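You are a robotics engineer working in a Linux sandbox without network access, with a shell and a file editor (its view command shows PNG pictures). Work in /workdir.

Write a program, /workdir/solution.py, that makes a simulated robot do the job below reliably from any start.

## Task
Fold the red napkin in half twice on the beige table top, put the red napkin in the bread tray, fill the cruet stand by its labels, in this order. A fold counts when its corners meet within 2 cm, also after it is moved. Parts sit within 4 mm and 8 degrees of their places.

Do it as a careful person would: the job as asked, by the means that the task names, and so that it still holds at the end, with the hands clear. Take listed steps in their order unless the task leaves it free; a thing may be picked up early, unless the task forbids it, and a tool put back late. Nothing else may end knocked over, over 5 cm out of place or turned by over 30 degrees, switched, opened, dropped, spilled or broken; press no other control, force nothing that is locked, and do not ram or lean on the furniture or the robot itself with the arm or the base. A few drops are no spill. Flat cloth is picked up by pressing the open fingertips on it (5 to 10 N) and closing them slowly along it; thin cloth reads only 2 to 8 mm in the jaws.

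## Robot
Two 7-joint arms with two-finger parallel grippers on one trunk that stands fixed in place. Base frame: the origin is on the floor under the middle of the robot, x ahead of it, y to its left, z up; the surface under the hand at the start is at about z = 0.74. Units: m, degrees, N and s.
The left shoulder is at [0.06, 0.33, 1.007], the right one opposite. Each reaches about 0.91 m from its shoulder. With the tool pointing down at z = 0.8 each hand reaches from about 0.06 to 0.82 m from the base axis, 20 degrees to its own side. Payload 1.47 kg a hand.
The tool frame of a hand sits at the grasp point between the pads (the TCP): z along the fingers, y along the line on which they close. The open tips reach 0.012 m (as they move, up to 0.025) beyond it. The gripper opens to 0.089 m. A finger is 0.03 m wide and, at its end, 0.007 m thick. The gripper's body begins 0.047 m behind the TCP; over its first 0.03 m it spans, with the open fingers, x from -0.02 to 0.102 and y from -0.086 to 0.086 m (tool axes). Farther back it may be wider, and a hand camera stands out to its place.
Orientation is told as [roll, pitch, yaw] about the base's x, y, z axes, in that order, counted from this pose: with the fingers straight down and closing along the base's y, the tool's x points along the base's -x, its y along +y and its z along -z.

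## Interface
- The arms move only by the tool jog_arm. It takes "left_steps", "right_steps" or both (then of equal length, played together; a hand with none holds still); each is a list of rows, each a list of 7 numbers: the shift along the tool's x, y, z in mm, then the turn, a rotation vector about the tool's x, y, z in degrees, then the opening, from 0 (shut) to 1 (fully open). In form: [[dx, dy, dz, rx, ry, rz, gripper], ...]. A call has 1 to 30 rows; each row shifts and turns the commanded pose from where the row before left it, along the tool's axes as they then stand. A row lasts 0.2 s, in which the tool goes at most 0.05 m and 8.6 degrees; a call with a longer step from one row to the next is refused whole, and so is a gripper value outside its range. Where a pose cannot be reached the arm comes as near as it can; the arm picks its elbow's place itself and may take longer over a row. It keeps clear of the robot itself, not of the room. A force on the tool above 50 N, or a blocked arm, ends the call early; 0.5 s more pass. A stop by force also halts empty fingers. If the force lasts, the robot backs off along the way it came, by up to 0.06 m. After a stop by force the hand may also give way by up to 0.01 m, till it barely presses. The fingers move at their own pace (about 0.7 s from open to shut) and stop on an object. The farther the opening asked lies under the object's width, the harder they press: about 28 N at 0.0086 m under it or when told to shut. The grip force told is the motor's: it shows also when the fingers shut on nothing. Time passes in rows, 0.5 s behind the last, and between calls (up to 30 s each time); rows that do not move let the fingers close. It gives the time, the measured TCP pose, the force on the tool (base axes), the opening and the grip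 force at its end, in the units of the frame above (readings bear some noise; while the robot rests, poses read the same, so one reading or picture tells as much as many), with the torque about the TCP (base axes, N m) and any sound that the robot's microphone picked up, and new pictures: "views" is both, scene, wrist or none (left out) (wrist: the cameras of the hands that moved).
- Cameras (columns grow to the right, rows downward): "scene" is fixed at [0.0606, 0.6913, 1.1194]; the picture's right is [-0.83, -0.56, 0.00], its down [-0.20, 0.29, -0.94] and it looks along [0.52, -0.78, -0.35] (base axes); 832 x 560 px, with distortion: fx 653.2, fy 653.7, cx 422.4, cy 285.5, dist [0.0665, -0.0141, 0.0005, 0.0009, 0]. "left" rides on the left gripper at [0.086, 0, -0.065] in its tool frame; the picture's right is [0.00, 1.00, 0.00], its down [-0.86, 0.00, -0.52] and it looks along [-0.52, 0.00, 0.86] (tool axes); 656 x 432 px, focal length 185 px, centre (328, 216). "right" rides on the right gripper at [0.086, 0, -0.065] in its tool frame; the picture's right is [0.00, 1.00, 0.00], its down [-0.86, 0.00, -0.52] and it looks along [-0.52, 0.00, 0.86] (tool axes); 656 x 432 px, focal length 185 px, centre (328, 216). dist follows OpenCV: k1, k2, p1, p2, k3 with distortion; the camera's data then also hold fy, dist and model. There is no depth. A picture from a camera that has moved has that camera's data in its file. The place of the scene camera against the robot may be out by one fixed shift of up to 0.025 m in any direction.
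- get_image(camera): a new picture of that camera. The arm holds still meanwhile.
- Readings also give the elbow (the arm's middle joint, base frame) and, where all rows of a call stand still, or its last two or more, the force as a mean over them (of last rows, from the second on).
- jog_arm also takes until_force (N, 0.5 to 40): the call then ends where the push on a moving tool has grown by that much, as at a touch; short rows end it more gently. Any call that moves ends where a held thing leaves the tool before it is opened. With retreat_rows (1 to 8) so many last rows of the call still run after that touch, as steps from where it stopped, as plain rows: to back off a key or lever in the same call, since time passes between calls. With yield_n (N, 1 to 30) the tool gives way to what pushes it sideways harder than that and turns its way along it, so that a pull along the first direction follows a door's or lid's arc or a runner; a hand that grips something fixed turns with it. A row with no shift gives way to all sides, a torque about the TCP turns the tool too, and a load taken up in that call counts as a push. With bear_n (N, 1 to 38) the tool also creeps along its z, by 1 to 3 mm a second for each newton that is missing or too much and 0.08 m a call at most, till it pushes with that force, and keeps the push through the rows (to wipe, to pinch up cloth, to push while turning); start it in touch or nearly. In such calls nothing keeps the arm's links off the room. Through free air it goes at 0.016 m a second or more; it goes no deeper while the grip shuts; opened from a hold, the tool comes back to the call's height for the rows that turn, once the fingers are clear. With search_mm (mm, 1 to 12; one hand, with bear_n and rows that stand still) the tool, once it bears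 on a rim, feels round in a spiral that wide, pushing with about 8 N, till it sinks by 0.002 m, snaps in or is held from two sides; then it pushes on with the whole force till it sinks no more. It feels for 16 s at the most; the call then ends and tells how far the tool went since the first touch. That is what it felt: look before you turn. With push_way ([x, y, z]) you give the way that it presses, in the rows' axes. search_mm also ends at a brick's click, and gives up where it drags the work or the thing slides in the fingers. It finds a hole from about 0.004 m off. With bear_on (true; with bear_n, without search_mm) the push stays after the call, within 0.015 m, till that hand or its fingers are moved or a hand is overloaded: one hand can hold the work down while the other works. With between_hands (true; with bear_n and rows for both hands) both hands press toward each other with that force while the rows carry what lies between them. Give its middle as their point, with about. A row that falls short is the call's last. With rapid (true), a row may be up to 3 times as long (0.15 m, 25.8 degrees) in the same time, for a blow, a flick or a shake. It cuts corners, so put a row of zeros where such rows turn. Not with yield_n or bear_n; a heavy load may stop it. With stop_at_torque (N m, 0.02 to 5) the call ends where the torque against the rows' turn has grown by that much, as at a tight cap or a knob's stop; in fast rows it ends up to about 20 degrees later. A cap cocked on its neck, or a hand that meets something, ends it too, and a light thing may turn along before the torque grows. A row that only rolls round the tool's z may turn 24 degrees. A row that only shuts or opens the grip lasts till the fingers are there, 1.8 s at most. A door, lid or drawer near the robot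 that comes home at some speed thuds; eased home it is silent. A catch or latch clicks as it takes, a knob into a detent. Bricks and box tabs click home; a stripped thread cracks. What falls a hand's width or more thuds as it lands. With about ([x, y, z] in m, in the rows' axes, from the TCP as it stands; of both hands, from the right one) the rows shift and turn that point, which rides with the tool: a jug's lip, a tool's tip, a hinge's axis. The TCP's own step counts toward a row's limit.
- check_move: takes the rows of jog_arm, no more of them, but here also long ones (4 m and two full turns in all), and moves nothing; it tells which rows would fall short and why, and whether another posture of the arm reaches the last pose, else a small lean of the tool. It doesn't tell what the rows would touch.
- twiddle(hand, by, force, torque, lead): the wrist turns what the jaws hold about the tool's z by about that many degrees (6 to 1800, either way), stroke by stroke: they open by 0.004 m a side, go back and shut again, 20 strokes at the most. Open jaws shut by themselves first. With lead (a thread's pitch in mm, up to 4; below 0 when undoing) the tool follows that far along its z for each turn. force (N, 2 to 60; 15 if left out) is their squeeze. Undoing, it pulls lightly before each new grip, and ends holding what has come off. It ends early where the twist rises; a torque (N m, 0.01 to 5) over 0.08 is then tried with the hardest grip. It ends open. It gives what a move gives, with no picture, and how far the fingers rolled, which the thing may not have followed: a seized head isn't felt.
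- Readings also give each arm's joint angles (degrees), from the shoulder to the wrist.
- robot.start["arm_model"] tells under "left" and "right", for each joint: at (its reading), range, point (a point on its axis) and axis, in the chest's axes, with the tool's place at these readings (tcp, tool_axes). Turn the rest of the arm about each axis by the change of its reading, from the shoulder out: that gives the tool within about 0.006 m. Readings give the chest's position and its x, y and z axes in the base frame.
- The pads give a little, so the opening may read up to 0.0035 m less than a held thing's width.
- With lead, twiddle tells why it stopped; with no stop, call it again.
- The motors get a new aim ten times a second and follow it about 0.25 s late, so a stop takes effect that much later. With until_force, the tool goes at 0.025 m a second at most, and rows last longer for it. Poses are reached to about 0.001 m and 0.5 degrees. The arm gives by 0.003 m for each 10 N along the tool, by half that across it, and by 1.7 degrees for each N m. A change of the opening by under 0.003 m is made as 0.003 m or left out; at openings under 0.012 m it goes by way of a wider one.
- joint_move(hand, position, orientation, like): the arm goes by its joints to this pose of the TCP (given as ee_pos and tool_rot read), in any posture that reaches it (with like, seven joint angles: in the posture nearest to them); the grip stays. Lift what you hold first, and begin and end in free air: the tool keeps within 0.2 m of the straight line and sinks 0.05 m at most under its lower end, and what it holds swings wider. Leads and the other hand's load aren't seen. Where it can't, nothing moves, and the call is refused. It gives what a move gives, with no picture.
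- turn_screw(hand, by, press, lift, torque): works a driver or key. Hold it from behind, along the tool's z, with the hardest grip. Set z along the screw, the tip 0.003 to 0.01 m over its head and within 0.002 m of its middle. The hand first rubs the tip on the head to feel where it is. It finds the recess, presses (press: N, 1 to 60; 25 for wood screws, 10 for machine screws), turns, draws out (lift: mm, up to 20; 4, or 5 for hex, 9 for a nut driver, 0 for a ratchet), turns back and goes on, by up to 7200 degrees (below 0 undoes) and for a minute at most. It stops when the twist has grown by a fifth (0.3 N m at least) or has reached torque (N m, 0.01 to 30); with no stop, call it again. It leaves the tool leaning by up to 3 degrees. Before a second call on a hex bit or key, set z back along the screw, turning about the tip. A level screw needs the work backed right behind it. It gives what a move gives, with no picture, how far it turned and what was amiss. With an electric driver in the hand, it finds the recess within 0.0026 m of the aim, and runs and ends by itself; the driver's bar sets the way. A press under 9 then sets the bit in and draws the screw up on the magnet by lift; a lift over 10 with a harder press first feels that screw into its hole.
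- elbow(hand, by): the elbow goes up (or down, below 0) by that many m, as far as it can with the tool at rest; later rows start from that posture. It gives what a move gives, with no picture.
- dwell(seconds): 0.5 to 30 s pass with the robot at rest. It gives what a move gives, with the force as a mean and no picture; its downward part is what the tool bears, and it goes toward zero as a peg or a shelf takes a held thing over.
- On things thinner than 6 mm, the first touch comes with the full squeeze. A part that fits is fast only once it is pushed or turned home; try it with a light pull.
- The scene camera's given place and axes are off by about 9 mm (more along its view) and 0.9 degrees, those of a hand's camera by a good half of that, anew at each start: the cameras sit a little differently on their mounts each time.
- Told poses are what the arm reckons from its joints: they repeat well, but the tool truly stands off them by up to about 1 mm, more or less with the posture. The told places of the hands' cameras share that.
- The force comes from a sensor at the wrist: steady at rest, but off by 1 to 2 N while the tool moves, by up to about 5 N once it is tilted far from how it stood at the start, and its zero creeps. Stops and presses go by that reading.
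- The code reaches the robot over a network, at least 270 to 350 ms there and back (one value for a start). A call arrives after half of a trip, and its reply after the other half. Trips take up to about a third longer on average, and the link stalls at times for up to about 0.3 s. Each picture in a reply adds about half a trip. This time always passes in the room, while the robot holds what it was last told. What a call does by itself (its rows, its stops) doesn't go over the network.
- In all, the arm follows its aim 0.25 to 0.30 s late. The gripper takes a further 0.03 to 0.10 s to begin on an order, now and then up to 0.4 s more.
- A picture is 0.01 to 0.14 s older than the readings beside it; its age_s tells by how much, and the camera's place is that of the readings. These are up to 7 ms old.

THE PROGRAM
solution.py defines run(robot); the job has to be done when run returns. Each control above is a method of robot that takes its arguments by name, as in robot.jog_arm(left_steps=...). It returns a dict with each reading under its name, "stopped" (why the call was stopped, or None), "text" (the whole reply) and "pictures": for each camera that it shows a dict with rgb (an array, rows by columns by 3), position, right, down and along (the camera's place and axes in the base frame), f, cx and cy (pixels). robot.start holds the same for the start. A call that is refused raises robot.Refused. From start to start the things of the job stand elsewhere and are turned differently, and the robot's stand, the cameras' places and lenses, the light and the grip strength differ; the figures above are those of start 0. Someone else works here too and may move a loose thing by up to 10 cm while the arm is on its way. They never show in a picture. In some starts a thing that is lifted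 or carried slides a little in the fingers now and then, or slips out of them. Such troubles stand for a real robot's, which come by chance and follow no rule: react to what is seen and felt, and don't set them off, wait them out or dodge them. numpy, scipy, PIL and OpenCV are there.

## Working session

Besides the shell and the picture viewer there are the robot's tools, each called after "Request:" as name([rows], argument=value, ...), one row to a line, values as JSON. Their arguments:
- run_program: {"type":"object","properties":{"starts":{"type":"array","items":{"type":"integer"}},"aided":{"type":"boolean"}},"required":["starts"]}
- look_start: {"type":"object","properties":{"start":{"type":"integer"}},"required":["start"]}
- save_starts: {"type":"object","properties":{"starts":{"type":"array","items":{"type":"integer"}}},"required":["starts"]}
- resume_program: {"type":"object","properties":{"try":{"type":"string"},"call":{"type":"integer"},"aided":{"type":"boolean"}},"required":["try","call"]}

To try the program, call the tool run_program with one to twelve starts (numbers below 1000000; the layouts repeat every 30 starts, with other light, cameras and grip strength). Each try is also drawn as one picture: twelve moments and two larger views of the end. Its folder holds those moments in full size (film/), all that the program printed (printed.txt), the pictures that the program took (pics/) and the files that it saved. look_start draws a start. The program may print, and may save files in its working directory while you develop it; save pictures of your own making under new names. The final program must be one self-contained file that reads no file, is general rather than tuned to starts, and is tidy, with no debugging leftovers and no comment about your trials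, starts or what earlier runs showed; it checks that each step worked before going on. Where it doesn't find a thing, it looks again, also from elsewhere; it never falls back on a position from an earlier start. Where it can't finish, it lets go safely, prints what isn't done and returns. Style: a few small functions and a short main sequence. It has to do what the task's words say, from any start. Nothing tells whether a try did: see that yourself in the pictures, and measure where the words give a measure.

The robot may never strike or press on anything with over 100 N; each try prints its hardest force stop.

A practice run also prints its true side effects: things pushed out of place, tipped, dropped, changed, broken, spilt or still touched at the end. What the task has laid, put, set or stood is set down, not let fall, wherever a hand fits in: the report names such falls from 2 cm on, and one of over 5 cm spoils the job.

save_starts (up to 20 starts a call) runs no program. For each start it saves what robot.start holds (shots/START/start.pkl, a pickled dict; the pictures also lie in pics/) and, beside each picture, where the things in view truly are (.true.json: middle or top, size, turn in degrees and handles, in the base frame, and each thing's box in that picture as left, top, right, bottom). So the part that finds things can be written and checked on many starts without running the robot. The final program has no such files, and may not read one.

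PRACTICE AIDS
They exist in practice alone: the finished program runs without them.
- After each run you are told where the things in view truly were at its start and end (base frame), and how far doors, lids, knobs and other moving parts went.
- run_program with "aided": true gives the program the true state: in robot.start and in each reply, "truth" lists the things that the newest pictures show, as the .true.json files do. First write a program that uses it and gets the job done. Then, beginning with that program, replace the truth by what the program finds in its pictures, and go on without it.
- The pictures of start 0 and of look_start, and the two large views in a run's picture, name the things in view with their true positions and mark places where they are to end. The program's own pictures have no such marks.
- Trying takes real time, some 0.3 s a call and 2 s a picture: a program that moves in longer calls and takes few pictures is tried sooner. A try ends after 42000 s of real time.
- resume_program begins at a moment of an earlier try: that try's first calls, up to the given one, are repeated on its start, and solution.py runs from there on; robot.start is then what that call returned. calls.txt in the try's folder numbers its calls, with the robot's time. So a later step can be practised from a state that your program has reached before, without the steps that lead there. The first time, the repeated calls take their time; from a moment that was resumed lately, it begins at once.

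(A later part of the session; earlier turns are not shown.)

```bash
cd /workdir; cat src/a_base.py src/b_rig.py src/g_main.py src/dev.py
```

```text
"""Fold the napkin in half twice, lay it in the bread tray, then fill the cruet stand.

Lengths are in metres and angles in degrees, in the base frame. A hand's pose is
(x, y, z, spin, lean_x, lean_y): spin is the bearing of the camera side of the hand, and
lean is how far the fingers point towards +x and +y instead of straight down.
"""
import itertools
from collections import namedtuple

import cv2
import numpy as np
from scipy.ndimage import gaussian_filter1d, map_coordinates, maximum_filter1d, minimum_filter1d
from scipy.optimize import least_squares, linear_sum_assignment
from scipy.spatial.transform import Rotation

HANDS = ("left", "right")
TABLE_Z = 0.74
OPEN, FINGERTIP = 0.0887, 0.024
UP, DOWN = np.array([0.0, 0.0, 1.0]), np.diag([-1.0, 1.0, -1.0])


class Failed(Exception):
    """A step could not be finished."""


# ---------------------------------------------------------------- geometry

def vec(*parts):
    return np.hstack(parts).astype(float)


def norm(v):
    return np.linalg.norm(v, axis=-1)


def unit(v):
    return v / np.maximum(norm(v), 1e-9)[..., None]


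def heading(angle):
    return np.stack([np.cos(np.radians(angle)), np.sin(np.radians(angle))], -1)


def bearing(v):
    return np.degrees(np.arctan2(v[..., 1], v[..., 0]))


def left_of(v):
    return np.stack([-v[..., 1], v[..., 0]], -1)


def wrap(angle, middle=0, period=360):
    return (angle - middle + period / 2) % period + middle - period / 2


def grid(*ranges):
    return np.stack(np.meshgrid(*ranges, indexing="ij"), -1).reshape(-1, len(ranges))


def at_height(places, z):
    return np.concatenate([places[..., :2], np.full(places.shape[:-1] + (1,), z)], -1)


def turned(rotvec):
    return Rotation.from_rotvec(np.reshape(rotvec, (-1, 3)), degrees=True).as_matrix().reshape(np.shape(rotvec) + (3,))


def tool_axes(pose):
    """The tool's x, y and z as columns, for one pose or many."""
    spin, lean_x, lean_y = np.moveaxis(pose[..., 3:6], -1, 0)
    return (turned(np.stack([lean_y, -lean_x, 0 * spin], -1))
            @ turned(np.stack([0 * spin, 0 * spin, spin + 180], -1)) @ DOWN)


def box(centre, half, rotvec=(0, 0, 0), rounding=0.0):
    return vec(centre), vec(half), turned(rotvec), rounding


def distance_to(points, boxes):
    """Signed distance from each point to the nearest box."""
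    nearest = np.full(points.shape[:-1], 1.0)
    for centre, half, axes, rounding in boxes:
        out = np.abs((points - centre) @ axes) - half
        nearest = np.minimum(nearest, norm(np.maximum(out, 0)) + np.minimum(out.max(-1), 0) - rounding)
    return nearest


def room_for(centres, radii, boxes):
    """Least distance from a set of balls to the boxes."""
    return (distance_to(centres, boxes) - radii).min(-1)


# ---------------------------------------------------------------- kinematics

FOLDED = vec(30, -45, 0, 90, 0, 135, 90)


class Arm:
    """Kinematics and bulk of one arm; every method works on many postures at once."""

    def __init__(self, start, hand):
        model, chest = start["arm_model"][hand], vec(start["chest position"])
        self.sign = 1 if hand == "left" else -1
        self.points, self.axes = np.array(model["point"]) + chest, unit(np.array(model["axis"]))
        self.tcp, self.tool = model["tcp"] + chest, np.array(model["tool_axes"]).T
        self.zero, self.limits = vec(model["at"]), np.array(model["range"]) + [6, -6]
        self.shoulder = self.points[0]

    def forward(self, joints):
        """TCP, tool axes, and the point and axis of each joint."""
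        rot, shift = np.tile(np.eye(3), (len(joints), 1, 1)), np.zeros((len(joints), 3))
        points, axes = [], []
        for point, axis, angle in zip(self.points, self.axes, (joints - self.zero).T):
            points.append(rot @ point + shift)
            axes.append(rot @ axis)
            rot = rot @ turned(np.outer(angle, axis))
            shift = points[-1] - rot @ point
        return rot @ self.tcp + shift, rot @ self.tool, np.stack(points, 1), np.stack(axes, 1)

    def inverse(self, poses, swing):
        """Joint angles with the third one held at swing, and whether they reach the poses."""
        outward, goal = bearing(poses[:, :2] - self.shoulder[:2]), tool_axes(poses)
        joints = np.tile(vec(0, 15, 0, 95, 0, 60, 0), (len(poses), 1))
        joints[:, 2] = swing
        joints[:, 0] = -self.sign * outward - 0.7 * joints[:, 2]
        joints[:, 6] = self.sign * (poses[:, 3] - outward)
        for _ in range(25):
            tcp, tool, points, axes = self.forward(joints)
            error = np.c_[poses[:, :3] - tcp, 0.3 * Rotation.from_matrix(goal @ tool.mT).as_rotvec()]
            slopes = np.concatenate([np.cross(axes, tcp[:, None] - points), 0.3 * axes], 2)
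            slopes[:, 2] = 0
            step = np.degrees(slopes @ np.linalg.solve(slopes.mT @ slopes + 2e-4 * np.eye(6), error[..., None]))[..., 0]
            joints = np.clip(joints + step / np.maximum(1, norm(step) / 30)[:, None], *self.limits.T)
        return joints, (norm(error) < 0.001) & (joints[:, 3] > 30) & (joints[:, 5] > 8)

    def in_reach(self, pose):
        """The pose with the least further lean about the fingertips that the arm needs; low down, both tips stay level."""
        angles, radial = vec(0, 8, -8, 15, -15, 22, -22, 30, -30, 38, -38, 45, -45), unit(pose[:2] - self.shoulder[:2])
        leans = np.concatenate([np.outer(angles[:7 if pose[2] < 0.79 else 0], heading(pose[3])), np.outer(angles, radial)])
        poses = pose + np.c_[np.zeros((len(leans), 4)), leans]
        tools = tool_axes(poses)
        poses[:, :3] += 0.015 * np.abs(tools[:, 2:, 0]) * UP - FINGERTIP * (tools[..., 2] + UP)
        return poses[self.inverse(poses, 0)[1].argmax()]

    def balls(self, joints, opening=OPEN):
        """Centres and radii of balls that cover the arm, with a margin, and its hand."""
        tcp, tool, points, axes = self.forward(joints)
        elbow, wrist = points[:, 3], points[:, 5]
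        knee = wrist - axes[:, 4] * ((wrist - elbow) * axes[:, 4]).sum(1, keepdims=True)
        spine = np.stack([elbow, knee, 0.7 * knee + 0.3 * wrist, 0.4 * knee + 0.6 * wrist, wrist], 1)
        links = np.concatenate([spine, spine - 0.08 * axes[:, [3, 3, 3, 5, 5]], points[:, 6:]], 1)
        hand, radii = hand_balls(tcp, tool, opening)
        return np.concatenate([links, hand], 1), np.r_[np.full(links.shape[1], 0.066), radii]

    def clearance(self, joints, opening, boxes):
        return room_for(*self.balls(joints, opening), boxes)

    def route(self, start, goal, boxes):
        """Postures that lead to goal: straight there, or by way of others where that gives more room."""
        stops = np.array([start, goal, np.r_[goal[:6], start[6]], np.r_[start[:6], goal[6]]]
                         + [vec(base, *FOLDED[1:]) for base in (start[0], FOLDED[0])]
                         + [vec(40, -15, 0, 120, 0, 75, roll) for roll in (start[6], goal[6])])
        legs = np.linspace(stops[:, None] + 0 * stops, stops + 0 * stops[:, None], 12)
        lack = np.maximum(0.02 - self.clearance(legs.reshape(-1, 7), OPEN, boxes), 0).reshape(legs.shape[:3])
        cost = 1 + np.abs(legs[-1] - legs[0]).max(-1) / 90 + 10 * lack.sum(0) + 300 * np.maximum(np.diff(lack, axis=0), 0).sum(0)
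        ways = [(0, *between, 1) for count in range(3) for between in itertools.permutations(range(2, len(stops)), count)]
        return stops[list(min(ways, key=lambda way: cost[way[:-1], way[1:]].sum())[1:])]


def hand_balls(tcp, tool, opening):
    """Centres and radii of balls that cover a hand with its camera."""
    finger = [(x, side * (opening / 2 + y), z, r) for x in (-0.011, 0.011) for side in (-1, 1)
              for y, z, r in ((0.004, 0.02, 0.005), (0.004, 0.005, 0.005), (0.018, -0.018, 0.011),
                              (0.025, -0.035, 0.012), (0.03, -0.052, 0.012))]
    body = [(0, y, z, 0.04) for y in (-0.022, 0.022) for z in (-0.105, -0.14)]
    balls = np.array(finger + body + [(0.086, 0, -0.07, 0.03), (0.06, 0, -0.11, 0.02)])
    return tcp[..., None, :] + balls[:, :3] @ tool.mT, balls[:, 3]


def furniture(table):
    """Keep-out zones round the table's middle: the cabinet, its handle, the mixer and the leaflet."""
    middle = vec(table, TABLE_Z)
    return [box(middle + (0.25, -0.895, 0), (0.5, 0.5, 2)), box(middle + (-0.28, -0.92, 0), (0.04, 0.5, 0.52)),
            box(middle + (-0.1, 0.75, 0), (0.25, 0.3, 0.2)),
            box(middle + (0.235, 0.035, 0.124), (0.17, 0.285, 0.01), (0, -54, 0))]


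# ---------------------------------------------------------------- cameras

class View:
    """One picture of a hand's camera, put right by how the camera sits on its mount (mm and degrees, picture axes)."""

    def __init__(self, picture, mount=np.zeros(6)):
        axes = np.c_[picture["right"], picture["down"], picture["along"]]
        self.position, self.axes = picture["position"] + axes @ mount[:3] / 1000, axes @ turned(mount[3:])
        self.focal, self.middle = picture["f"], vec(picture["cx"], picture["cy"]) - 0.5
        self.rgb = picture["rgb"].astype(np.float32)
        self.clear = np.ones(self.rgb.shape[:2], np.float32)
        self.tones = cv2.GaussianBlur(np.log(self.rgb + 20), (0, 0), 0.6)
        self.warmth = self.tones[..., 0] - self.tones[..., 2]
        down, right = np.gradient(self.tones, axis=(0, 1))
        self.slopes = np.stack([(right * right).sum(2), (right * down).sum(2), (down * down).sum(2)], -1)

    def hide_fingers(self, tcp, tool, width):
        """Mark the pixels that the fingers, and anything between them, may cover."""
        tip, half = 0.012 if width > 0.085 else 0.026, width / 2
        finger = np.array([(0.017, 0, 0), (0.017, 0.011, 0), (0.017, 0.014, -0.025), (0.02, 0.04, -0.036),
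                           (0.02, 0.05, -0.055), (-0.017, 0, -0.055), (-0.017, -0.001, 0)]) + (0, half, tip)
        shapes = [self.project(tcp + finger * (1, side, 1) @ tool.T).astype(np.int32) for side in (-1, 1)]
        for shape in shapes if width > 0.045 else [np.concatenate(shapes)]:
            cv2.fillConvexPoly(self.clear, cv2.convexHull(shape), 0)
        self.clear[shapes[0][4, 1]:] = 0
        return self

    def balance(self, table):
        """Measure colours against the table top's, as (brightness, red less green, green less blue)."""
        points = at_height(table + grid(np.arange(-0.35, 0.12, 0.01), np.arange(-0.35, 0.35, 0.01)), TABLE_Z)
        colours = self.tones @ np.float32([[1 / 3, 1, 0], [1 / 3, -1, 1], [1 / 3, 0, -1]])
        self.colours = colours - np.median(self.sample(colours, points)[self.sees(points)], 0)
        return self

    def project(self, points):
        rays = (points - self.position) @ self.axes
        return self.middle + self.focal * rays[..., :2] / np.maximum(rays[..., 2:], 1e-3)

    def sample(self, image, points):
        """An image derived from the picture, read at these points; 0 outside it."""
        pixels = self.project(points).astype(np.float32).reshape(-1, 1, 2)
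        parts = [cv2.remap(image, pixels[i:i + 30000], None, cv2.INTER_LINEAR) for i in range(0, len(pixels), 30000)]
        return np.concatenate(parts).reshape(points.shape[:-1] + image.shape[2:])

    def sees(self, points):
        return self.sample(self.clear, points) > 0.99


# Stretches of an open finger's outline as its camera sees it (tool axes, mm).
FINGER_OUTLINE = np.array([[(15, 50.2, 10.1), (15, 48, 10.1)], [(10, 44.5, 10), (-10, 44.5, 10)],
                           [(-15, 44.9, 7), (-15, 44.9, -16)], [(15, 53.1, -18), (15, 52.7, -6)],
                           [(15, 52.1, 2), (15, 52, 9)]]) / 1000


def calibrate(pictures, tcp, tool):
    """How the camera sits on its mount, from where its open fingers show in the pictures."""
    view = View(pictures[-1])
    bright = np.max([p["rgb"].mean(2) for p in pictures], 0)
    lines = tcp + np.stack([FINGER_OUTLINE, FINGER_OUTLINE[:, ::-1] * (1, -1, 1)]).reshape(-1, 2, 3) @ tool.T
    points = (np.linspace(lines[:, 0], lines[:, 1], 5, axis=1).reshape(-1, 3) - view.position) @ view.axes
    outward = left_of(unit(view.project(lines[:, 1]) - view.project(lines[:, 0]))).repeat(5, 0)

    def pixels(mount):
        rays = (points - mount[..., None, :3] / 1000) @ turned(mount[..., 3:])
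        return view.middle + view.focal * rays[..., :2] / rays[..., 2:]

    def shade(where):
        return np.log(map_coordinates(bright, [where[..., 1], where[..., 0]], order=1) + 10)

    mounts, steps = grid(*[np.arange(-21, 22, 1.5)] * 3, *[[0]] * 3), np.linspace(-3.5, 3.5, 29)
    mount = mounts[(shade(pixels(mounts) + 1.5 * outward) - shade(pixels(mounts) - 1.5 * outward)).sum(1).argmax()]
    for _ in range(5):
        rise = np.maximum(np.diff(shade(pixels(mount)[:, None] + steps[:, None] * outward[:, None])), 0) ** 2 + 1e-9
        edge = pixels(mount) + outward * (rise @ (steps[1:] + steps[:-1]) / 2 / rise.sum(1))[:, None]
        mount = least_squares(lambda guess: np.r_[((pixels(guess) - edge) * outward).sum(1), (4, 2, 1.5) * guess[3:]],
                              mount, loss="soft_l1", f_scale=0.5).x
    return mount


# ---------------------------------------------------------------- motion

class Rig:
    """The robot, its latest readings, and what is known about its cameras and the table's place."""

    def __init__(self, robot):
        self.robot, self.reading = robot, robot.start
        self.arms = {hand: Arm(robot.start, hand) for hand in HANDS}
        self.opening = dict.fromkeys(HANDS, OPEN)
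        self.mounts, self.table = dict.fromkeys(HANDS, np.zeros(6)), None

    def call(self, control, **arguments):
        self.reading = getattr(self.robot, control)(**arguments)
        return self.reading["stopped"]

    def joints(self, hand):
        return vec(self.reading[hand + "_joint angles"])

    def width(self, hand):
        return self.reading[hand + "_grip_width"]

    def tool(self, hand):
        return Rotation.from_euler("xyz", self.reading[hand + "_tool_rot"], degrees=True).as_matrix() @ DOWN

    def pose(self, hand):
        tcp, tool = vec(self.reading[hand + "_ee_pos"]), self.tool(hand)
        lean = np.degrees(np.arccos(min(1, -tool[2, 2]))) * unit(tool[:2, 2])
        spin = bearing(turned([-lean[1], lean[0], 0]) @ tool[:, 0])
        arm = self.arms[hand]
        return vec(tcp, wrap(spin, bearing(tcp - arm.shoulder) + arm.sign * self.joints(hand)[6]), lean)

    def picture(self, hand):
        return self.robot.get_image(camera=hand)["pictures"][hand]

    def look(self, hand):
        view = View(self.picture(hand), self.mounts[hand])
        return view.hide_fingers(self.pose(hand)[:3], self.tool(hand), self.width(hand))

    def move(self, ways, step=0.04, **options):
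        """Take each hand along straight lines through its waypoints; returns why it stopped early, if it did.

        A waypoint may give: to (the pose or its first part), by (a shift), z, spin, lean, opening, rows.
        """
        ways = {hand: way if isinstance(way, list) else [way] for hand, way in ways.items()}
        paths = {hand: [vec(self.pose(hand), self.opening[hand])] for hand in ways}
        for points in itertools.zip_longest(*ways.values(), fillvalue={}):
            goals = [waypoint(path[-1], point) for path, point in zip(paths.values(), points)]
            spans = [goal - path[-1] for path, goal in zip(paths.values(), goals)]
            count = max([p.get("rows", 1) for p in points] + [norm(s[:3]) / step for s in spans]
                        + [(abs(s[3]) + norm(s[4:6])) / 8 for s in spans])
            for path, goal in zip(paths.values(), goals):
                path.extend(np.linspace(path[-1], goal, int(np.ceil(count)) + 1)[1:])
        rows = {hand: as_rows(np.array(path)) for hand, path in paths.items()}
        for first in range(0, len(next(iter(rows.values()))), 30):
            part = {hand: rows[hand][first:first + 30] for hand in rows}
            stopped = self.call("jog_arm", **{hand + "_steps": part[hand] for hand in part}, **options)
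            self.opening.update({hand: part[hand][-1][6] * OPEN for hand in part})
            if stopped:
                return stopped
            slack = 0.03 if "bear_n" in options else 0.012
            if any(norm(self.pose(hand)[:3] - paths[hand][first + len(part[hand])][:3]) > slack for hand in part):
                log('SHORT', [(h, self.pose(h), paths[h][-1]) for h in part])
                return "fell short"
        return None

    def swing(self, hand, joints, halvings=2):
        """Go straight to a posture by the joints, in shorter legs if the robot refuses."""
        tcp, tool = self.arms[hand].forward(joints[None])[:2]
        angles = Rotation.from_matrix(tool[0] @ DOWN).as_euler("xyz", degrees=True)
        try:
            return self.call("joint_move", hand=hand, position=tcp[0].tolist(), orientation=angles.tolist(),
                             like=joints.tolist())
        except self.robot.Refused:
            if not halvings:
                return "refused"
        return self.swing(hand, (self.joints(hand) + joints) / 2, halvings - 1) or self.swing(hand, joints, halvings - 1)

    def go_to(self, hand, joints):
        """Bring a raised hand to a posture, round the furniture and the other arm."""
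        other = other_hand(hand)
        centres, radii = self.arms[other].balls(self.joints(other)[None])
        boxes = [box(centre, (0, 0, 0), rounding=radius) for centre, radius in zip(centres[0], radii) if radius > 0.025]
        if self.table is not None:
            boxes += furniture(self.table) + [box(vec(self.table, TABLE_Z), (0.38, 0.36, 0.1))]
        for _ in range(3):
            if np.abs(joints - self.joints(hand)).max() < 3:
                return
            if not any(self.swing(hand, stop) for stop in self.arms[hand].route(self.joints(hand), joints, boxes)):
                return
            self.move({hand: dict(by=(0, 0.03 * np.sign(0.05 - self.pose(hand)[1]), 0.03))})
        raise Failed(f"the {hand} arm finds no way")

    def travel(self, hand, pose):
        """Go to a pose through free air, with the elbow as square as the furniture allows."""
        arm, swings = self.arms[hand], vec(0, -20, -40)
        joints, reached = arm.inverse(np.tile(arm.in_reach(pose), (3, 1)), swings)
        room = np.minimum(arm.clearance(joints, OPEN, [] if self.table is None else furniture(self.table)), 0.03)
        self.go_to(hand, joints[np.where(reached, room + 1e-4 * swings, -1).argmax()])

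    def travel_both(self, poses):
        """Move both hands, first the one whose goal is farther from the other hand."""
        for hand in sorted(HANDS, key=lambda hand: -norm(poses[hand][:3] - self.pose(other_hand(hand))[:3])):
            self.travel(hand, poses[hand])

    def rest(self, hand):
        """Bring a raised hand to its resting place, out of the other one's way."""
        if hand == "left":
            self.travel(hand, vec(0.28, 0.42, 1.1, 20, 0, 0))
        else:
            self.go_to(hand, FOLDED)


def other_hand(hand):
    return HANDS[hand == "left"]


def waypoint(state, point):
    """The pose and opening that a waypoint asks for, starting from state."""
    state = state.copy()
    for key, first in (("to", 0), ("z", 2), ("spin", 3), ("lean", 4), ("opening", 6)):
        if key in point:
            state[first:first + np.size(point[key])] = point[key]
    state[:3] += point.get("by", 0)
    return state


def as_rows(path):
    tools = tool_axes(path)
    shifts = (np.diff(path[:, :3], axis=0)[:, None] @ tools[:-1])[:, 0]
    turns = Rotation.from_matrix(tools[:-1].mT @ tools[1:]).as_rotvec(degrees=True)
    return np.c_[1000 * shifts, turns, np.clip(path[1:, 6] / OPEN, 0, 1)].tolist()


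# ---------------------------------------------------------------- the job

CORNER_GAP, PATIENCE = 0.016, 3000


def slack(rig):
    """By what factor the checks on a fold are eased: a little as time goes on, and wholly once patience runs out."""
    return np.interp(rig.reading["time"], (0.5 * PATIENCE, PATIENCE, PATIENCE + 1), (1, 1.3, 20))


def fold_twice(rig, scene):
    """Fold the napkin, and open it again, until its corners meet; returns it and the ways that its open sides face."""
    facing, picky = None, False
    gather(rig, scene.spread)
    while rig.reading["time"] < 1.3 * PATIENCE:
        facing = hem_way = first_fold(rig, scene, spread(rig, scene, facing, picky))
        picky = hem_way is None
        if not picky and hem_gap(rig, hem_way) < 0.014 * slack(rig) and (held := pinch_middle(rig, scene, hem_way)):
            middle, facing = second_fold(rig, scene, *held)
            ways = np.array([facing, left_of(facing) * np.sign(left_of(facing) @ hem_way)])
            napkin, gap = even_out(rig, scene, middle, ways, TABLE_Z)
            if gap < CORNER_GAP * slack(rig):
                return napkin, ways
            gather(rig, scene.spread)
    raise Failed("the napkin's corners do not meet")


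def fold_into_tray(rig, scene):
    """Fold the napkin and lay it in the tray, anew if its corners part on the way; returns how far apart they lie."""
    while True:
        napkin, ways = fold_twice(rig, scene)
        if put_in_tray(rig, scene, napkin, ways[0]):
            ways = ways @ turned((scene.tray[2] + 90 - bearing(ways[0])) * UP)[:2, :2].T
            gap = even_out(rig, scene, scene.tray[:2], ways, TABLE_Z + 0.004)[1]
            if gap < CORNER_GAP * slack(rig):
                return gap
            take_out(rig, scene, ways.sum(0))


def stand_clear(rig):
    """Set down whatever the hands hold, open them and raise them."""
    for hand in HANDS:
        if rig.opening[hand] == 0:
            rig.move({hand: dict(z=PINCH_Z + 0.005)}, until_force=3)
        if rig.pose(hand)[2] < 1 or rig.opening[hand] == 0:
            rig.move({hand: [dict(opening=max(LOOSE, rig.width(hand)), rows=4), dict(z=1.0)]})


def run(robot):
    rig, left = Rig(robot), ["fold the napkin and put it in the tray", "fill the cruet stand"]
    try:
        find_bearings(rig)
        gap = fold_into_tray(rig, make_room(rig, survey(rig)))
        if gap > 0.02:
            print(f"Not done well: the napkin's corners seem to lie {100 * gap:.1f} cm apart.")
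        left.pop(0)
        rig.move({"left": dict(z=1.0)})
        fill_stand(rig)
    except (Failed, robot.Refused) as reason:
        print(f"Not done: {'; '.join(left)} ({reason}).")
    stand_clear(rig)


# ================================================================ DEV
import os, re, pickle, time, traceback
np.set_printoptions(precision=3, suppress=True, linewidth=170)
START = int(re.findall(r'start(\d+)', os.getcwd())[-1]) if 'start' in os.getcwd() else -1
TRUTH = {}
_log = open('log.txt', 'a') if START >= 0 else None
_t0 = time.time()
def log(*a):
    if _log: _log.write(' '.join(map(str, a)) + '\n'); _log.flush()
class Spy:
    def __init__(s, robot):
        s.r = robot; s.start = robot.start; s.Refused = robot.Refused; s.n = 0; s.calls = 0; s.last = robot.start; s.tag = ''; s.take(robot.start); s.rig = None
    def take(s, o):
        tr = o.get('truth')
        if tr:
            for t in (tr['things'] if isinstance(tr, dict) else tr): TRUTH[t['name']] = t
        if 'left_ee_pos' in o: s.last = o
    def __getattr__(s, name):
        def f(**kw):
            s.calls += 1
            try: o = getattr(s.r, name)(**kw)
            except s.Refused as e:
                log('REFUSED', name, str(e)[:200]); raise
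            s.take(o)
            if o.get('stopped'): log(f'  #{s.calls} t{o.get("time")} STOP', o['stopped'][:90])
            if name != 'get_image':
                m = re.findall(r'(?:sound|heard|thud|click)[^\n]*', o.get('text', ''))
                if m: log(f'  #{s.calls} SOUND', m)
            for h, p in (o.get('pictures') or {}).items():
                pickle.dump(dict(pic=p, truth=dict(TRUTH), last={k: v for k, v in s.last.items() if k not in ('pictures', 'arm_model')},
                                 shift=s.rig.mounts.get(h) if s.rig else None), open(f'shot_{s.calls:03d}_{h}_{s.tag}.pkl', 'wb'))
            return o
        return f
def say(rig, hand, tag=''):
    o = rig.reading
    log(f"#{rig.robot.calls} t{o['time']} wall{time.time()-_t0:.0f} {tag} {hand}", rig.pose(hand), 'q', rig.joints(hand).round(), 'F', o[hand + '_wrist_force'], 'w', o[hand + '_grip_width'])
def devrig(robot):
    spy = Spy(robot); rig = Rig(spy); spy.rig = rig; return rig
def nap(tag=''):
    n = TRUTH.get('red napkin')
    if n:
        c = np.array(n['own_corners']); d = np.sort([norm(a - b) for a, b in itertools.combinations(c, 2)])
        log('  NAP', tag, n['own_corners'], 'top', n['top_z'], 'mm', (1000 * d).round().astype(int))
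def peek(rig, tag, *cams):
    rig.robot.tag = tag
    for c in cams: rig.picture(c)
    for h in HANDS: say(rig, h, tag)
    if cams: nap(tag)
ROUNDS = 20
TRY = int(re.findall(r'runs/(\d+)', os.getcwd())[-1]) if 'runs' in os.getcwd() else 0
NM = dict(salt='salt cellar', pepper='pepper pot', oil='oil cruet', vinegar='vinegar cruet', herbs='herb shaker')
def err(n, p):
    t = TRUTH.get(NM.get(n, 'cruet stand'))
    return f"err {((vec(p)[:2] - t['centre'][:2]) * 1000).round(1)} tilt {t['tilt']} z {t['foot_top_z']}" if t else ''
def compare(sc):
    if TRUTH: log('  cmp', ' '.join(f"{n}:{1000 * norm(sc.cruets[n][:2] - TRUTH[NM[n]]['centre'][:2]):.0f}" if n in sc.cruets else n + ':MISSING' for n in NM if NM[n] in TRUTH), [n for n in NM if TRUTH.get(NM[n], {}).get('tilt', 0) > 10])
VAR = {}; WALL = 1e9; LAB = [0, 1, 2, 3]; WAYS = [np.eye(2)]; CNT = dict(r=0)
_look = look_at_napkin
def look_at_napkin(rig, middle):
    tag = str(CNT['r']); CNT['r'] += 1
    rig.robot.tag = 'look' + tag; n = _look(rig, middle)
    log('ROUND', tag, 'call', rig.robot.calls, 'area', round(n.area, 3), side_lengths(n.corners()), list(n.square())[1], 't', rig.reading['time'], 'wall', round(time.time() - _t0)); nap()
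    if time.time() - _t0 > WALL and not .46 < n.area < .54 and not .21 < n.area < .3: raise Failed('wall cap')
    return n
_fc = free_corners
def free_corners(rig, place, way):
    r = _fc(rig, place, way)
    if 'red napkin' in TRUTH and abs(way[1]) > .7:
        c = np.array(TRUTH['red napkin']['own_corners']); o = np.argsort(c[:, 2]); T, B = (sorted(p, key=lambda i: c[i, 0]) for p in (o[2:], o[:2]))
        LAB[:] = [T[1], B[1], B[0], T[0]]; log('LAB', list(map(int, LAB)))
    return r
def state(tag, ways=None, *more):
    if 'red napkin' not in TRUTH: return
    if ways is not None: WAYS[0] = ways
    c = np.array(TRUTH['red napkin']['own_corners'])[LAB]
    M = np.block([[WAYS[0].T, np.zeros((2, 1))], [0, 0, 1]]) * 1000; n = TRUTH['red napkin']
    log('ST', tag, round(1000 * norm(c[:, None] - c).max()), repr((c @ M).round().tolist()), 'top', round(1000 * n['top_z'] - 740), 'Q', repr((np.array(n['corners']) @ M).round().tolist()), *more)
```

```bash
cd /workdir; cat src/f_cloth.py | head -330
```

```text
# ---------------------------------------------------------------- handling cloth
# A hold is (offset, spin, lean): a hand's place, spin and lean along the line that the hands share.

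PINCH_WIDTH, PINCH_Z, BLUNT = 0.04, 0.767, 0.008
STILL, LEFT_SHOULDER, CHANCE = vec(0, 0), vec(0.06, 0.33), np.random.default_rng(0)


def hold_poses(rig, holds, place, z, line, roll=0):
    """The hands' poses for these holds; with roll, the fingers lean towards the right of the line."""
    along, across = heading(line), heading(line - 90)
    return {hand: rig.arms[hand].in_reach(vec(place + offset * along, z, line + spin, lean * along + roll * across))
            for hand, (offset, spin, lean) in holds.items()}


def widened(holds, by):
    return {hand: (offset + by / 2 * np.sign(offset), spin, lean) for hand, (offset, spin, lean) in holds.items()}


def hand_spin(arm, at, axis, turn, goal):
    """A spin along this axis that leaves the wrist room to turn on by turn on its way to goal."""
    outward = bearing(np.array([at, goal]) - arm.shoulder[:2])
    spins = wrap(axis + vec(0, 180), outward[0])
    strain = np.maximum(np.abs(spins - outward[0]), np.abs(spins + turn - outward[1]))
    return spins[(np.maximum(strain, 160) - arm.sign * np.sin(np.radians(spins + turn))).argmin()]


def room_to_pinch(scene, pose, stroke=STILL):
    """Whether both fingertips would rest on the table there, not too near the robot and clear of all else."""
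    on_table = abs(tool_axes(pose)[2, 1]) < 0.08 and pose[0] > scene.table[0] - 0.36 and pose[1] < scene.table[1] + 0.345
    places = pose[:3] + np.array([vec(STILL, -0.005), vec(stroke, -0.005)])
    if not on_table or pose[0] < 0.24 or norm(places[:, :2] - LEFT_SHOULDER).min() < 0.243:
        return False
    return room_for(*hand_balls(places, tool_axes(pose), PINCH_WIDTH), scene.obstacles()).min() > 0.003


def hands_apart(poses):
    (left, radii), (right, _) = (hand_balls(pose[:3], tool_axes(pose), PINCH_WIDTH) for pose in poses.values())
    return (norm(left[:, None] - right) - radii[:, None] - radii).min() > 0.02


def touch_down(rig, poses, opening):
    """Bring the fingertips from above to just over the table; rises again if something is in the way."""
    stopped = rig.move({hand: [dict(to=pose + (0, 0, 0.08, 0, 0, 0), opening=opening), dict(to=pose, rows=3)]
                        for hand, pose in poses.items()}, step=0.048)
    if stopped:
        rig.move({hand: dict(by=(0, 0, 0.06)) for hand in poses})
    return not stopped


def pinch(rig, poses, outward=STILL, force=7, layers=None):
    """Pinch up the cloth at each hand's pose and lift it a little; lets go again unless all hands hold some.

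    At an edge that faces outward the inner finger stands still, so that the rest of the cloth stays put.
    Where several layers have to be caught, layers gives the hand and the least and most that its jaws then read.
    """
    if not touch_down(rig, poses, PINCH_WIDTH):
        return False
    for _ in range(3):
        if (gap := max(map(rig.width, poses))) > 0.015:
            rig.opening.update(dict.fromkeys(poses, gap))
            shut = dict(opening=0, by=vec(outward * (0.003 - gap / 2), 0), rows=gap / (0.004 if outward.any() else 0.007))
            rig.move({hand: [dict(rows=5), shut] for hand in poses}, bear_n=force)
    rig.move({hand: dict(by=(0, 0, 0.02)) for hand in poses})
    peek(rig, 'pinched', *(layers[:1] if layers else []))
    if holds_cloth(rig, poses) and (layers is None or layers[1] < rig.width(layers[0]) < layers[2]):
        return True
    rig.move({hand: dict(z=pose[2] + 0.004) for hand, pose in poses.items()})
    let_go(rig, poses, outward, PINCH_WIDTH + 0.005)
    return False


def holds_cloth(rig, hands):
    return all(0.0006 < rig.width(hand) < 0.02 for hand in hands)


def let_go(rig, hands, way=None, opening=PINCH_WIDTH):
    """Open the fingers and rise. Given a way, one finger holds the cloth down and the other strokes it flat that way."""
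    if way is None:
        rig.move({hand: dict(opening=opening, rows=3) for hand in hands})
    else:
        stroke = dict(opening=opening, by=vec(way * (opening / 2 - 0.002), -1.3 * opening ** 2), rows=opening / 0.006)
        rig.move({hand: [dict(rows=5), stroke] for hand in hands}, bear_n=7)
    rig.move({hand: dict(by=(0, 0, 0.07), rows=3) for hand in hands})


def close_astride(rig, poses, way, gaps, rise, still, force):
    """Bear down and close the fingers through these gaps, with the outer one, towards way, lower by rise.

    The outer finger (still = 1) or the inner one (-1) stays at the place of its hand's pose.
    """
    slopes = np.minimum(rise / (gaps + 0.007), 0.2)
    shifts = np.c_[np.outer(FINGERTIP * slopes - still * gaps / 2, way), (gaps / 2 + 0.007) * slopes - 1.3 * gaps ** 2,
                   0 * gaps, -np.outer(np.degrees(slopes), way)]
    if touch_down(rig, {hand: pose + shifts[0] + (0, 0, 0.004, 0, 0, 0) for hand, pose in poses.items()}, gaps[0]):
        rig.move({hand: [dict(rows=6), *(dict(by=step[:3], lean=pose[4:] + shift[4:], opening=gap) for step, shift, gap
                                         in zip(np.diff(shifts, axis=0), shifts[1:], gaps[1:])), dict(rows=2)]
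                  for hand, pose in poses.items()}, bear_n=force)
    log('  ASTRIDE', *[(h, round(1000 * (rig.pose(h)[2] - p[2] - shifts[-1, 2]), 1), rig.reading[h + '_wrist_force'], rig.width(h)) for h, p in poses.items()])


def sweep_up(rig, poses, outward, depth, rise, least):
    """Grip all layers at an edge: the inner finger stands this deep inside it and the outer one sweeps in over the table.

    Lets go again unless the jaws of all hands then read at least least.
    """
    start = vec(0.7 * depth * outward, 0, 0, 0, 0)
    poses = {hand: rig.arms[hand].in_reach(pose + start) - start for hand, pose in poses.items()}
    close_astride(rig, poses, outward, np.linspace(depth + 0.005, 0, 14), rise, -1, 10)
    rig.move({hand: dict(opening=0) for hand in poses})
    peek(rig, 'swept', *poses)
    if all(least < rig.width(hand) < 0.02 for hand in poses):
        return True
    let_go(rig, poses, outward, depth)
    return False


def draw_taut(rig, holds, line, longest):
    """Part the hands until the hanging cloth is taut between them; returns the holds for that width."""
    def span():
        return norm(rig.pose("left")[:2] - rig.pose("right")[:2])

    rig.move({"right": dict(by=vec((span() - longest) * heading(line), 0))}, until_force=2.5, step=0.002)
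    log('  taut', round(2 * holds["left"][0], 4), round(span(), 4), round(longest, 4))
    return widened(holds, span() - 0.003 - 2 * holds["left"][0])


def carry(rig, holds, stops, roll=0):
    """Take the held cloth through (place, height, line, rows) stops."""
    poses = [(hold_poses(rig, holds, place, z, line, roll), rows) for place, z, line, rows in stops]
    return rig.move({hand: [dict(to=pose[hand], rows=rows) for pose, rows in poses] for hand in holds}, step=0.048)


def hoist(rig, holds, lines, place, z):
    """Lift the held cloth clear and bring it to hang over a place, turning it from one line to the other."""
    here = np.mean([rig.pose(hand)[:2] for hand in holds], 0)
    return carry(rig, holds, [(here + share * (place - here), z - 0.1 * (1 - share) * (z > 1), np.interp(share, (0, 1), lines), 3)
                              for share in (0.1, 0.6, 1, 1)])


def lay(rig, holds, lines, end, side, length):
    """Lift cloth that will hang by this length and lay it down as far as end.

    The hands move to the right of their line, or with side -1 to its left. If they are held up, the left goes on alone.
    """
    way, touch, line = side * heading(lines[1] - 90), TABLE_Z + 0.002 + length, lines[1]
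    start, low = end - (length - 0.01) * way, PINCH_Z + 0.002
    landing = [(start + 0.02 * way, touch - 0.012, line, 3), (end - 0.015 * way, low + 0.016, line, length / 0.026), (end, low, line, 2)]
    if (hoist(rig, holds, lines, start - 0.03 * way, touch + 0.03) or carry(rig, holds, landing)) and rig.pose("left")[2] > 0.82:
        log('HELD UP')
        rig.move({"right": [dict(opening=PINCH_WIDTH, rows=3), dict(by=(0, 0, 0.05))]})
        middle = (start + end) / 2 + (0, 0.06)
        rig.move({"left": [dict(to=middle, z=1.1), dict(to=rig.arms["left"].in_reach(vec(middle, low + 0.01, rig.pose("left")[3], 0, 0)))]})
    peek(rig, 'laid')


# ---------------------------------------------------------------- spreading the napkin

def hem_spots(napkin, first, last, way, depth=0.021):
    """Choices of (place, outward) for pinching near both ends of a straight stretch of outline, and the way inward."""
    along = unit(napkin.at(last) - napkin.at(first))
    inward = depth * way * left_of(along)
    return [[(napkin.at(end + side * way * slide) + inward, -side * along) for slide in (7, 14, 21, 28)]
            for end, side in ((first, 1), (last, -1))], inward


def lifting_pairs(napkin, free_side, turn):
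    """Pairs of places that may be neighbouring corners, as (merit, choices, inward or None).

    What hung lowest, towards free_side, is the surest; with turn, the right edge comes first.
    """
    angles, free = napkin.angles(12), free_side * (napkin.outline - napkin.outline.mean(0))[:, 0]
    for pair in map(list, itertools.combinations(napkin.tips(), 2)):
        tips = napkin.outline[pair]
        outward = [unit(napkin.at(tip) - (napkin.at(tip - 12) + napkin.at(tip + 12)) / 2) for tip in pair]
        merit = (np.interp(norm(tips[0] - tips[1]), (0, SIDE, 0.34, 0.5), (0, 0.48, 0.48, 0)) + 2 * free[pair].max()
                 - 0.0015 * np.maximum(angles[pair] - 90, 0).sum())
        yield (merit - (napkin.area > 0.7),
               [[(tip - depth * out, out) for depth in (0.019, 0.03, 0.045)] for tip, out in zip(tips, outward)], None)
    for tip, way in itertools.product(napkin.tips(), (-1, 1) if free_side else ()):
        count = napkin.straight_run(tip, way)
        pair = [tip, min((tip + way * np.arange(max(count - 20, 0), count + 1)) % len(angles), key=lambda i: angles[i])]
        length, blunt = norm(napkin.at(pair[0]) - napkin.at(pair[1])), np.minimum(np.abs(angles[pair] - 90), 60)
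        if length > 0.17:
            yield (0.3 + 1.5 * length + np.sort(free[pair]) @ (0.3, 2) - blunt @ (0.002, 0.001), *hem_spots(napkin, *pair, way))
    if napkin.area > 0.85:
        ends, flaws = norm(napkin.corners()[:, None] - napkin.outline).argmin(1), napkin.flaws()
        for side, liking in enumerate((0.03 if turn else -0.007, 0.008 * free_side, -0.1, -0.008 * free_side)):
            yield 2 + liking - flaws[side], *hem_spots(napkin, *ends[[side, side - 3]], 1)


def plan_pinches(rig, scene, choices):
    """Poses for both hands at the first free choices, the line between them, and the holds along it."""
    spots = [next(((at, out) for at, out in end if room_to_pinch(scene, vec(at, PINCH_Z, bearing(out), 0, 0))), None)
             for end in choices]
    if None in spots:
        return None
    spots.sort(key=lambda spot: -spot[0] @ (0.2, 1))
    across = spots[0][0] - spots[1][0]
    line, poses, holds = wrap(bearing(across), 90), {}, {}
    for (hand, arm), (at, out) in zip(rig.arms.items(), spots):
        turn, offset = wrap(90 * arm.sign - bearing(out), 90 - line), arm.sign * (norm(across) / 2 + 0.003)
        spin = hand_spin(arm, at, bearing(out), turn, scene.spread + (-0.15, offset))
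        poses[hand], holds[hand] = arm.in_reach(vec(at, PINCH_Z, spin, 0, 0)), (offset, spin + turn - 90, 0)
    if all(room_to_pinch(scene, pose) for pose in poses.values()) and hands_apart(poses):
        if hands_apart(hold_poses(rig, holds, scene.spread, 1, 90)):
            return poses, line, holds
    return None


def lay_out(rig, scene, holds, line, free_side):
    """Lay the napkin, held by a hem, flat with its free edge far from the robot (1) or near it (-1)."""
    lay(rig, holds, (line, 90), scene.spread - (0.124 * free_side, 0), -free_side, SIDE - 0.02)
    let_go(rig, holds, vec(-free_side, 0))
    return free_side


def shake_out(rig, scene, poses, line, holds, inward, face):
    """Lift the napkin by two places and lay it out, with face -1 the other side up; returns the side of its free edge."""
    log('pair', inward is not None, False, poses['left'].round(2), poses['right'].round(2))
    if not pinch(rig, poses, STILL if inward is None else -unit(inward), VAR.get('force', 7)):
        return None
    if inward is not None:
        return lay_out(rig, scene, holds, line, face * np.sign(heading(line - 90) @ inward))
    middle = scene.spread
    carry(rig, widened(holds, 0.04), [(middle + (0, 0.04), 1.0, 90, 1)])
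    rig.move({"right": dict(to=vec(middle[0], rig.pose("left")[1] - 0.37))}, until_force=2.5)
    span = min(rig.pose("left")[1] - rig.pose("right")[1] - 0.01, 0.3)
    lay(rig, widened(holds, span - 2 * holds["left"][0]), (90, 90), middle - (0.11, 0), -1, 0.25)
    let_go(rig, holds)
    return 1


def draw_out(rig, scene, pose, length=0.24):
    """Lift the napkin with the left hand alone, to hang by about this length, and lay it in the open."""
    rig.rest("right")
    if pinch(rig, {"left": pose}):
        lay(rig, {"left": (0, pose[3] - 90, 0)}, (90, 90), scene.spread + (-0.07, 0.03), -1, length)
        let_go(rig, ["left"])
    gather(rig, scene.spread)
    return 1


def fetch(rig, scene, napkin):
    """Draw out a napkin that two hands cannot get at."""
    log('pair F F')
    spots = napkin.outline[::5] + 0.025 * left_of(unit(np.roll(napkin.outline, -3, 0) - np.roll(napkin.outline, 3, 0)))[::5]
    for spot, spin in itertools.product(sorted(spots, key=lambda spot: norm(spot - scene.spread + (0.1, -0.1))), (0, 45, -45, 90)):
        if room_to_pinch(scene, vec(spot, PINCH_Z, spin, 0, 0)):
            if room_to_pinch(scene, pose := rig.arms["left"].in_reach(vec(spot, PINCH_Z, spin, 0, 0))):
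                return draw_out(rig, scene, pose)
    raise Failed("the napkin cannot be reached")


def take_out(rig, scene, towards=STILL):
    """Lift the napkin out of the tray by its top layer, as far towards a corner as there is room, so that it falls open."""
    rig.rest("right")
    rig.travel("left", vec(scene.tray[:2] + (0, 0.03), 0.95, scene.tray[2], 0, 0))
    rig.move({"left": dict(opening=OPEN)})
    spots = scene.tray[:2] + grid(*[np.linspace(-0.045, 0.045, 7)] * 2) @ heading(scene.tray[2] + vec(0, 90))
    view = rig.look("left")
    red = view.sample(redness(view), at_height(spots[:, None] + 0.02 * heading(vec(0, 90, 180, 270)), TABLE_Z + 0.01)) > 0.25
    if not red.any():
        raise Failed("the napkin is not in sight")
    spot = spots[(red.sum(1) + spots @ towards - 0.3 * norm(spots - scene.tray[:2])).argmax()]
    draw_out(rig, scene, rig.arms["left"].in_reach(vec(spot, PINCH_Z + 0.012, scene.tray[2], 0, 0)), 0.33)


def recover(rig, scene):
    """See the napkin on the table; if it lies in the tray, take it out first."""
    for _ in range(4):
        try:
            napkin = look_at_napkin(rig, scene.spread)
            if (distance_to(at_height(napkin.outline, TABLE_Z), [tray_box(scene.tray)]) > 0).mean() > 0.3:
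                return napkin
        except Failed:
            pass
        take_out(rig, scene)
    raise Failed("the napkin cannot be got out of the tray")


def smooth(rig, scene, napkin):
    """Stroke crumpled corners flat, outwards; tells whether there were any."""
    (square, lacking), stroked = napkin.square(), False
    for corner, missing in zip(square, lacking):
        out = unit(corner - square.mean(0))
        hand, start = HANDS[int(out[1] < 0)], corner - max(0.06, 2 * missing + 0.02) * out
        arm = rig.arms[hand]
        pose = arm.in_reach(vec(start, PINCH_Z, wrap(bearing(out) + 90, bearing(start - arm.shoulder[:2]), 180), 0, 0))
        if BLUNT < missing < 0.04 and room_to_pinch(scene, pose, 0.055 * out):
            log('SMOOTH', hand, round(missing, 3), pose.round(2))
            if touch_down(rig, {hand: pose}, 0.004):
                let_go(rig, [hand], out, 0.075)
            rig.move({hand: dict(to=lookouts(rig, scene.spread)[hand], opening=OPEN)})
            stroked = True
    return stroked


def sound_hem(rig, scene, napkin, picky):
    """The ends of a hem that is fit for the first fold, or None; if picky, all four corners have to be whole."""
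    limit = BLUNT * slack(rig)
    if napkin.area < 0.9 or (picky and list(napkin.square())[1].max() > 1.1 * limit):
        return None
    for side in (3, 1, 0):
        ends = napkin.corners()[[side, side - 3]]
        if napkin.flaws()[side] < limit and all(room_to_pinch(scene, pose) for pose in hem_holds(rig, ends)[0].values()):
            return ends
    return None


def spread(rig, scene, facing, picky):
    """Work the napkin open until it lies flat; returns the ends of a hem to fold it by.

    If it is folded, facing is the way that its top layer's free edge faces.
    """
    free_side, best, flawed, misses = 0, 0, 0, 0
    for _ in range(40):
        released = np.array([rig.pose(hand)[:2] for hand in HANDS])
        napkin = recover(rig, scene)
        ends = sound_hem(rig, scene, napkin, picky and flawed < 4)
        if ends is None and napkin.area > 0.85 and (picky or flawed) and smooth(rig, scene, napkin):
            napkin = look_at_napkin(rig, scene.spread)
            ends = sound_hem(rig, scene, napkin, picky and flawed < 4)
        if ends is not None:
            return ends
        stuck, best = napkin.area < min(best + 0.03, 0.8), max(best, napkin.area)
        flawed += napkin.area > 0.85

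        def liking(pair):
```

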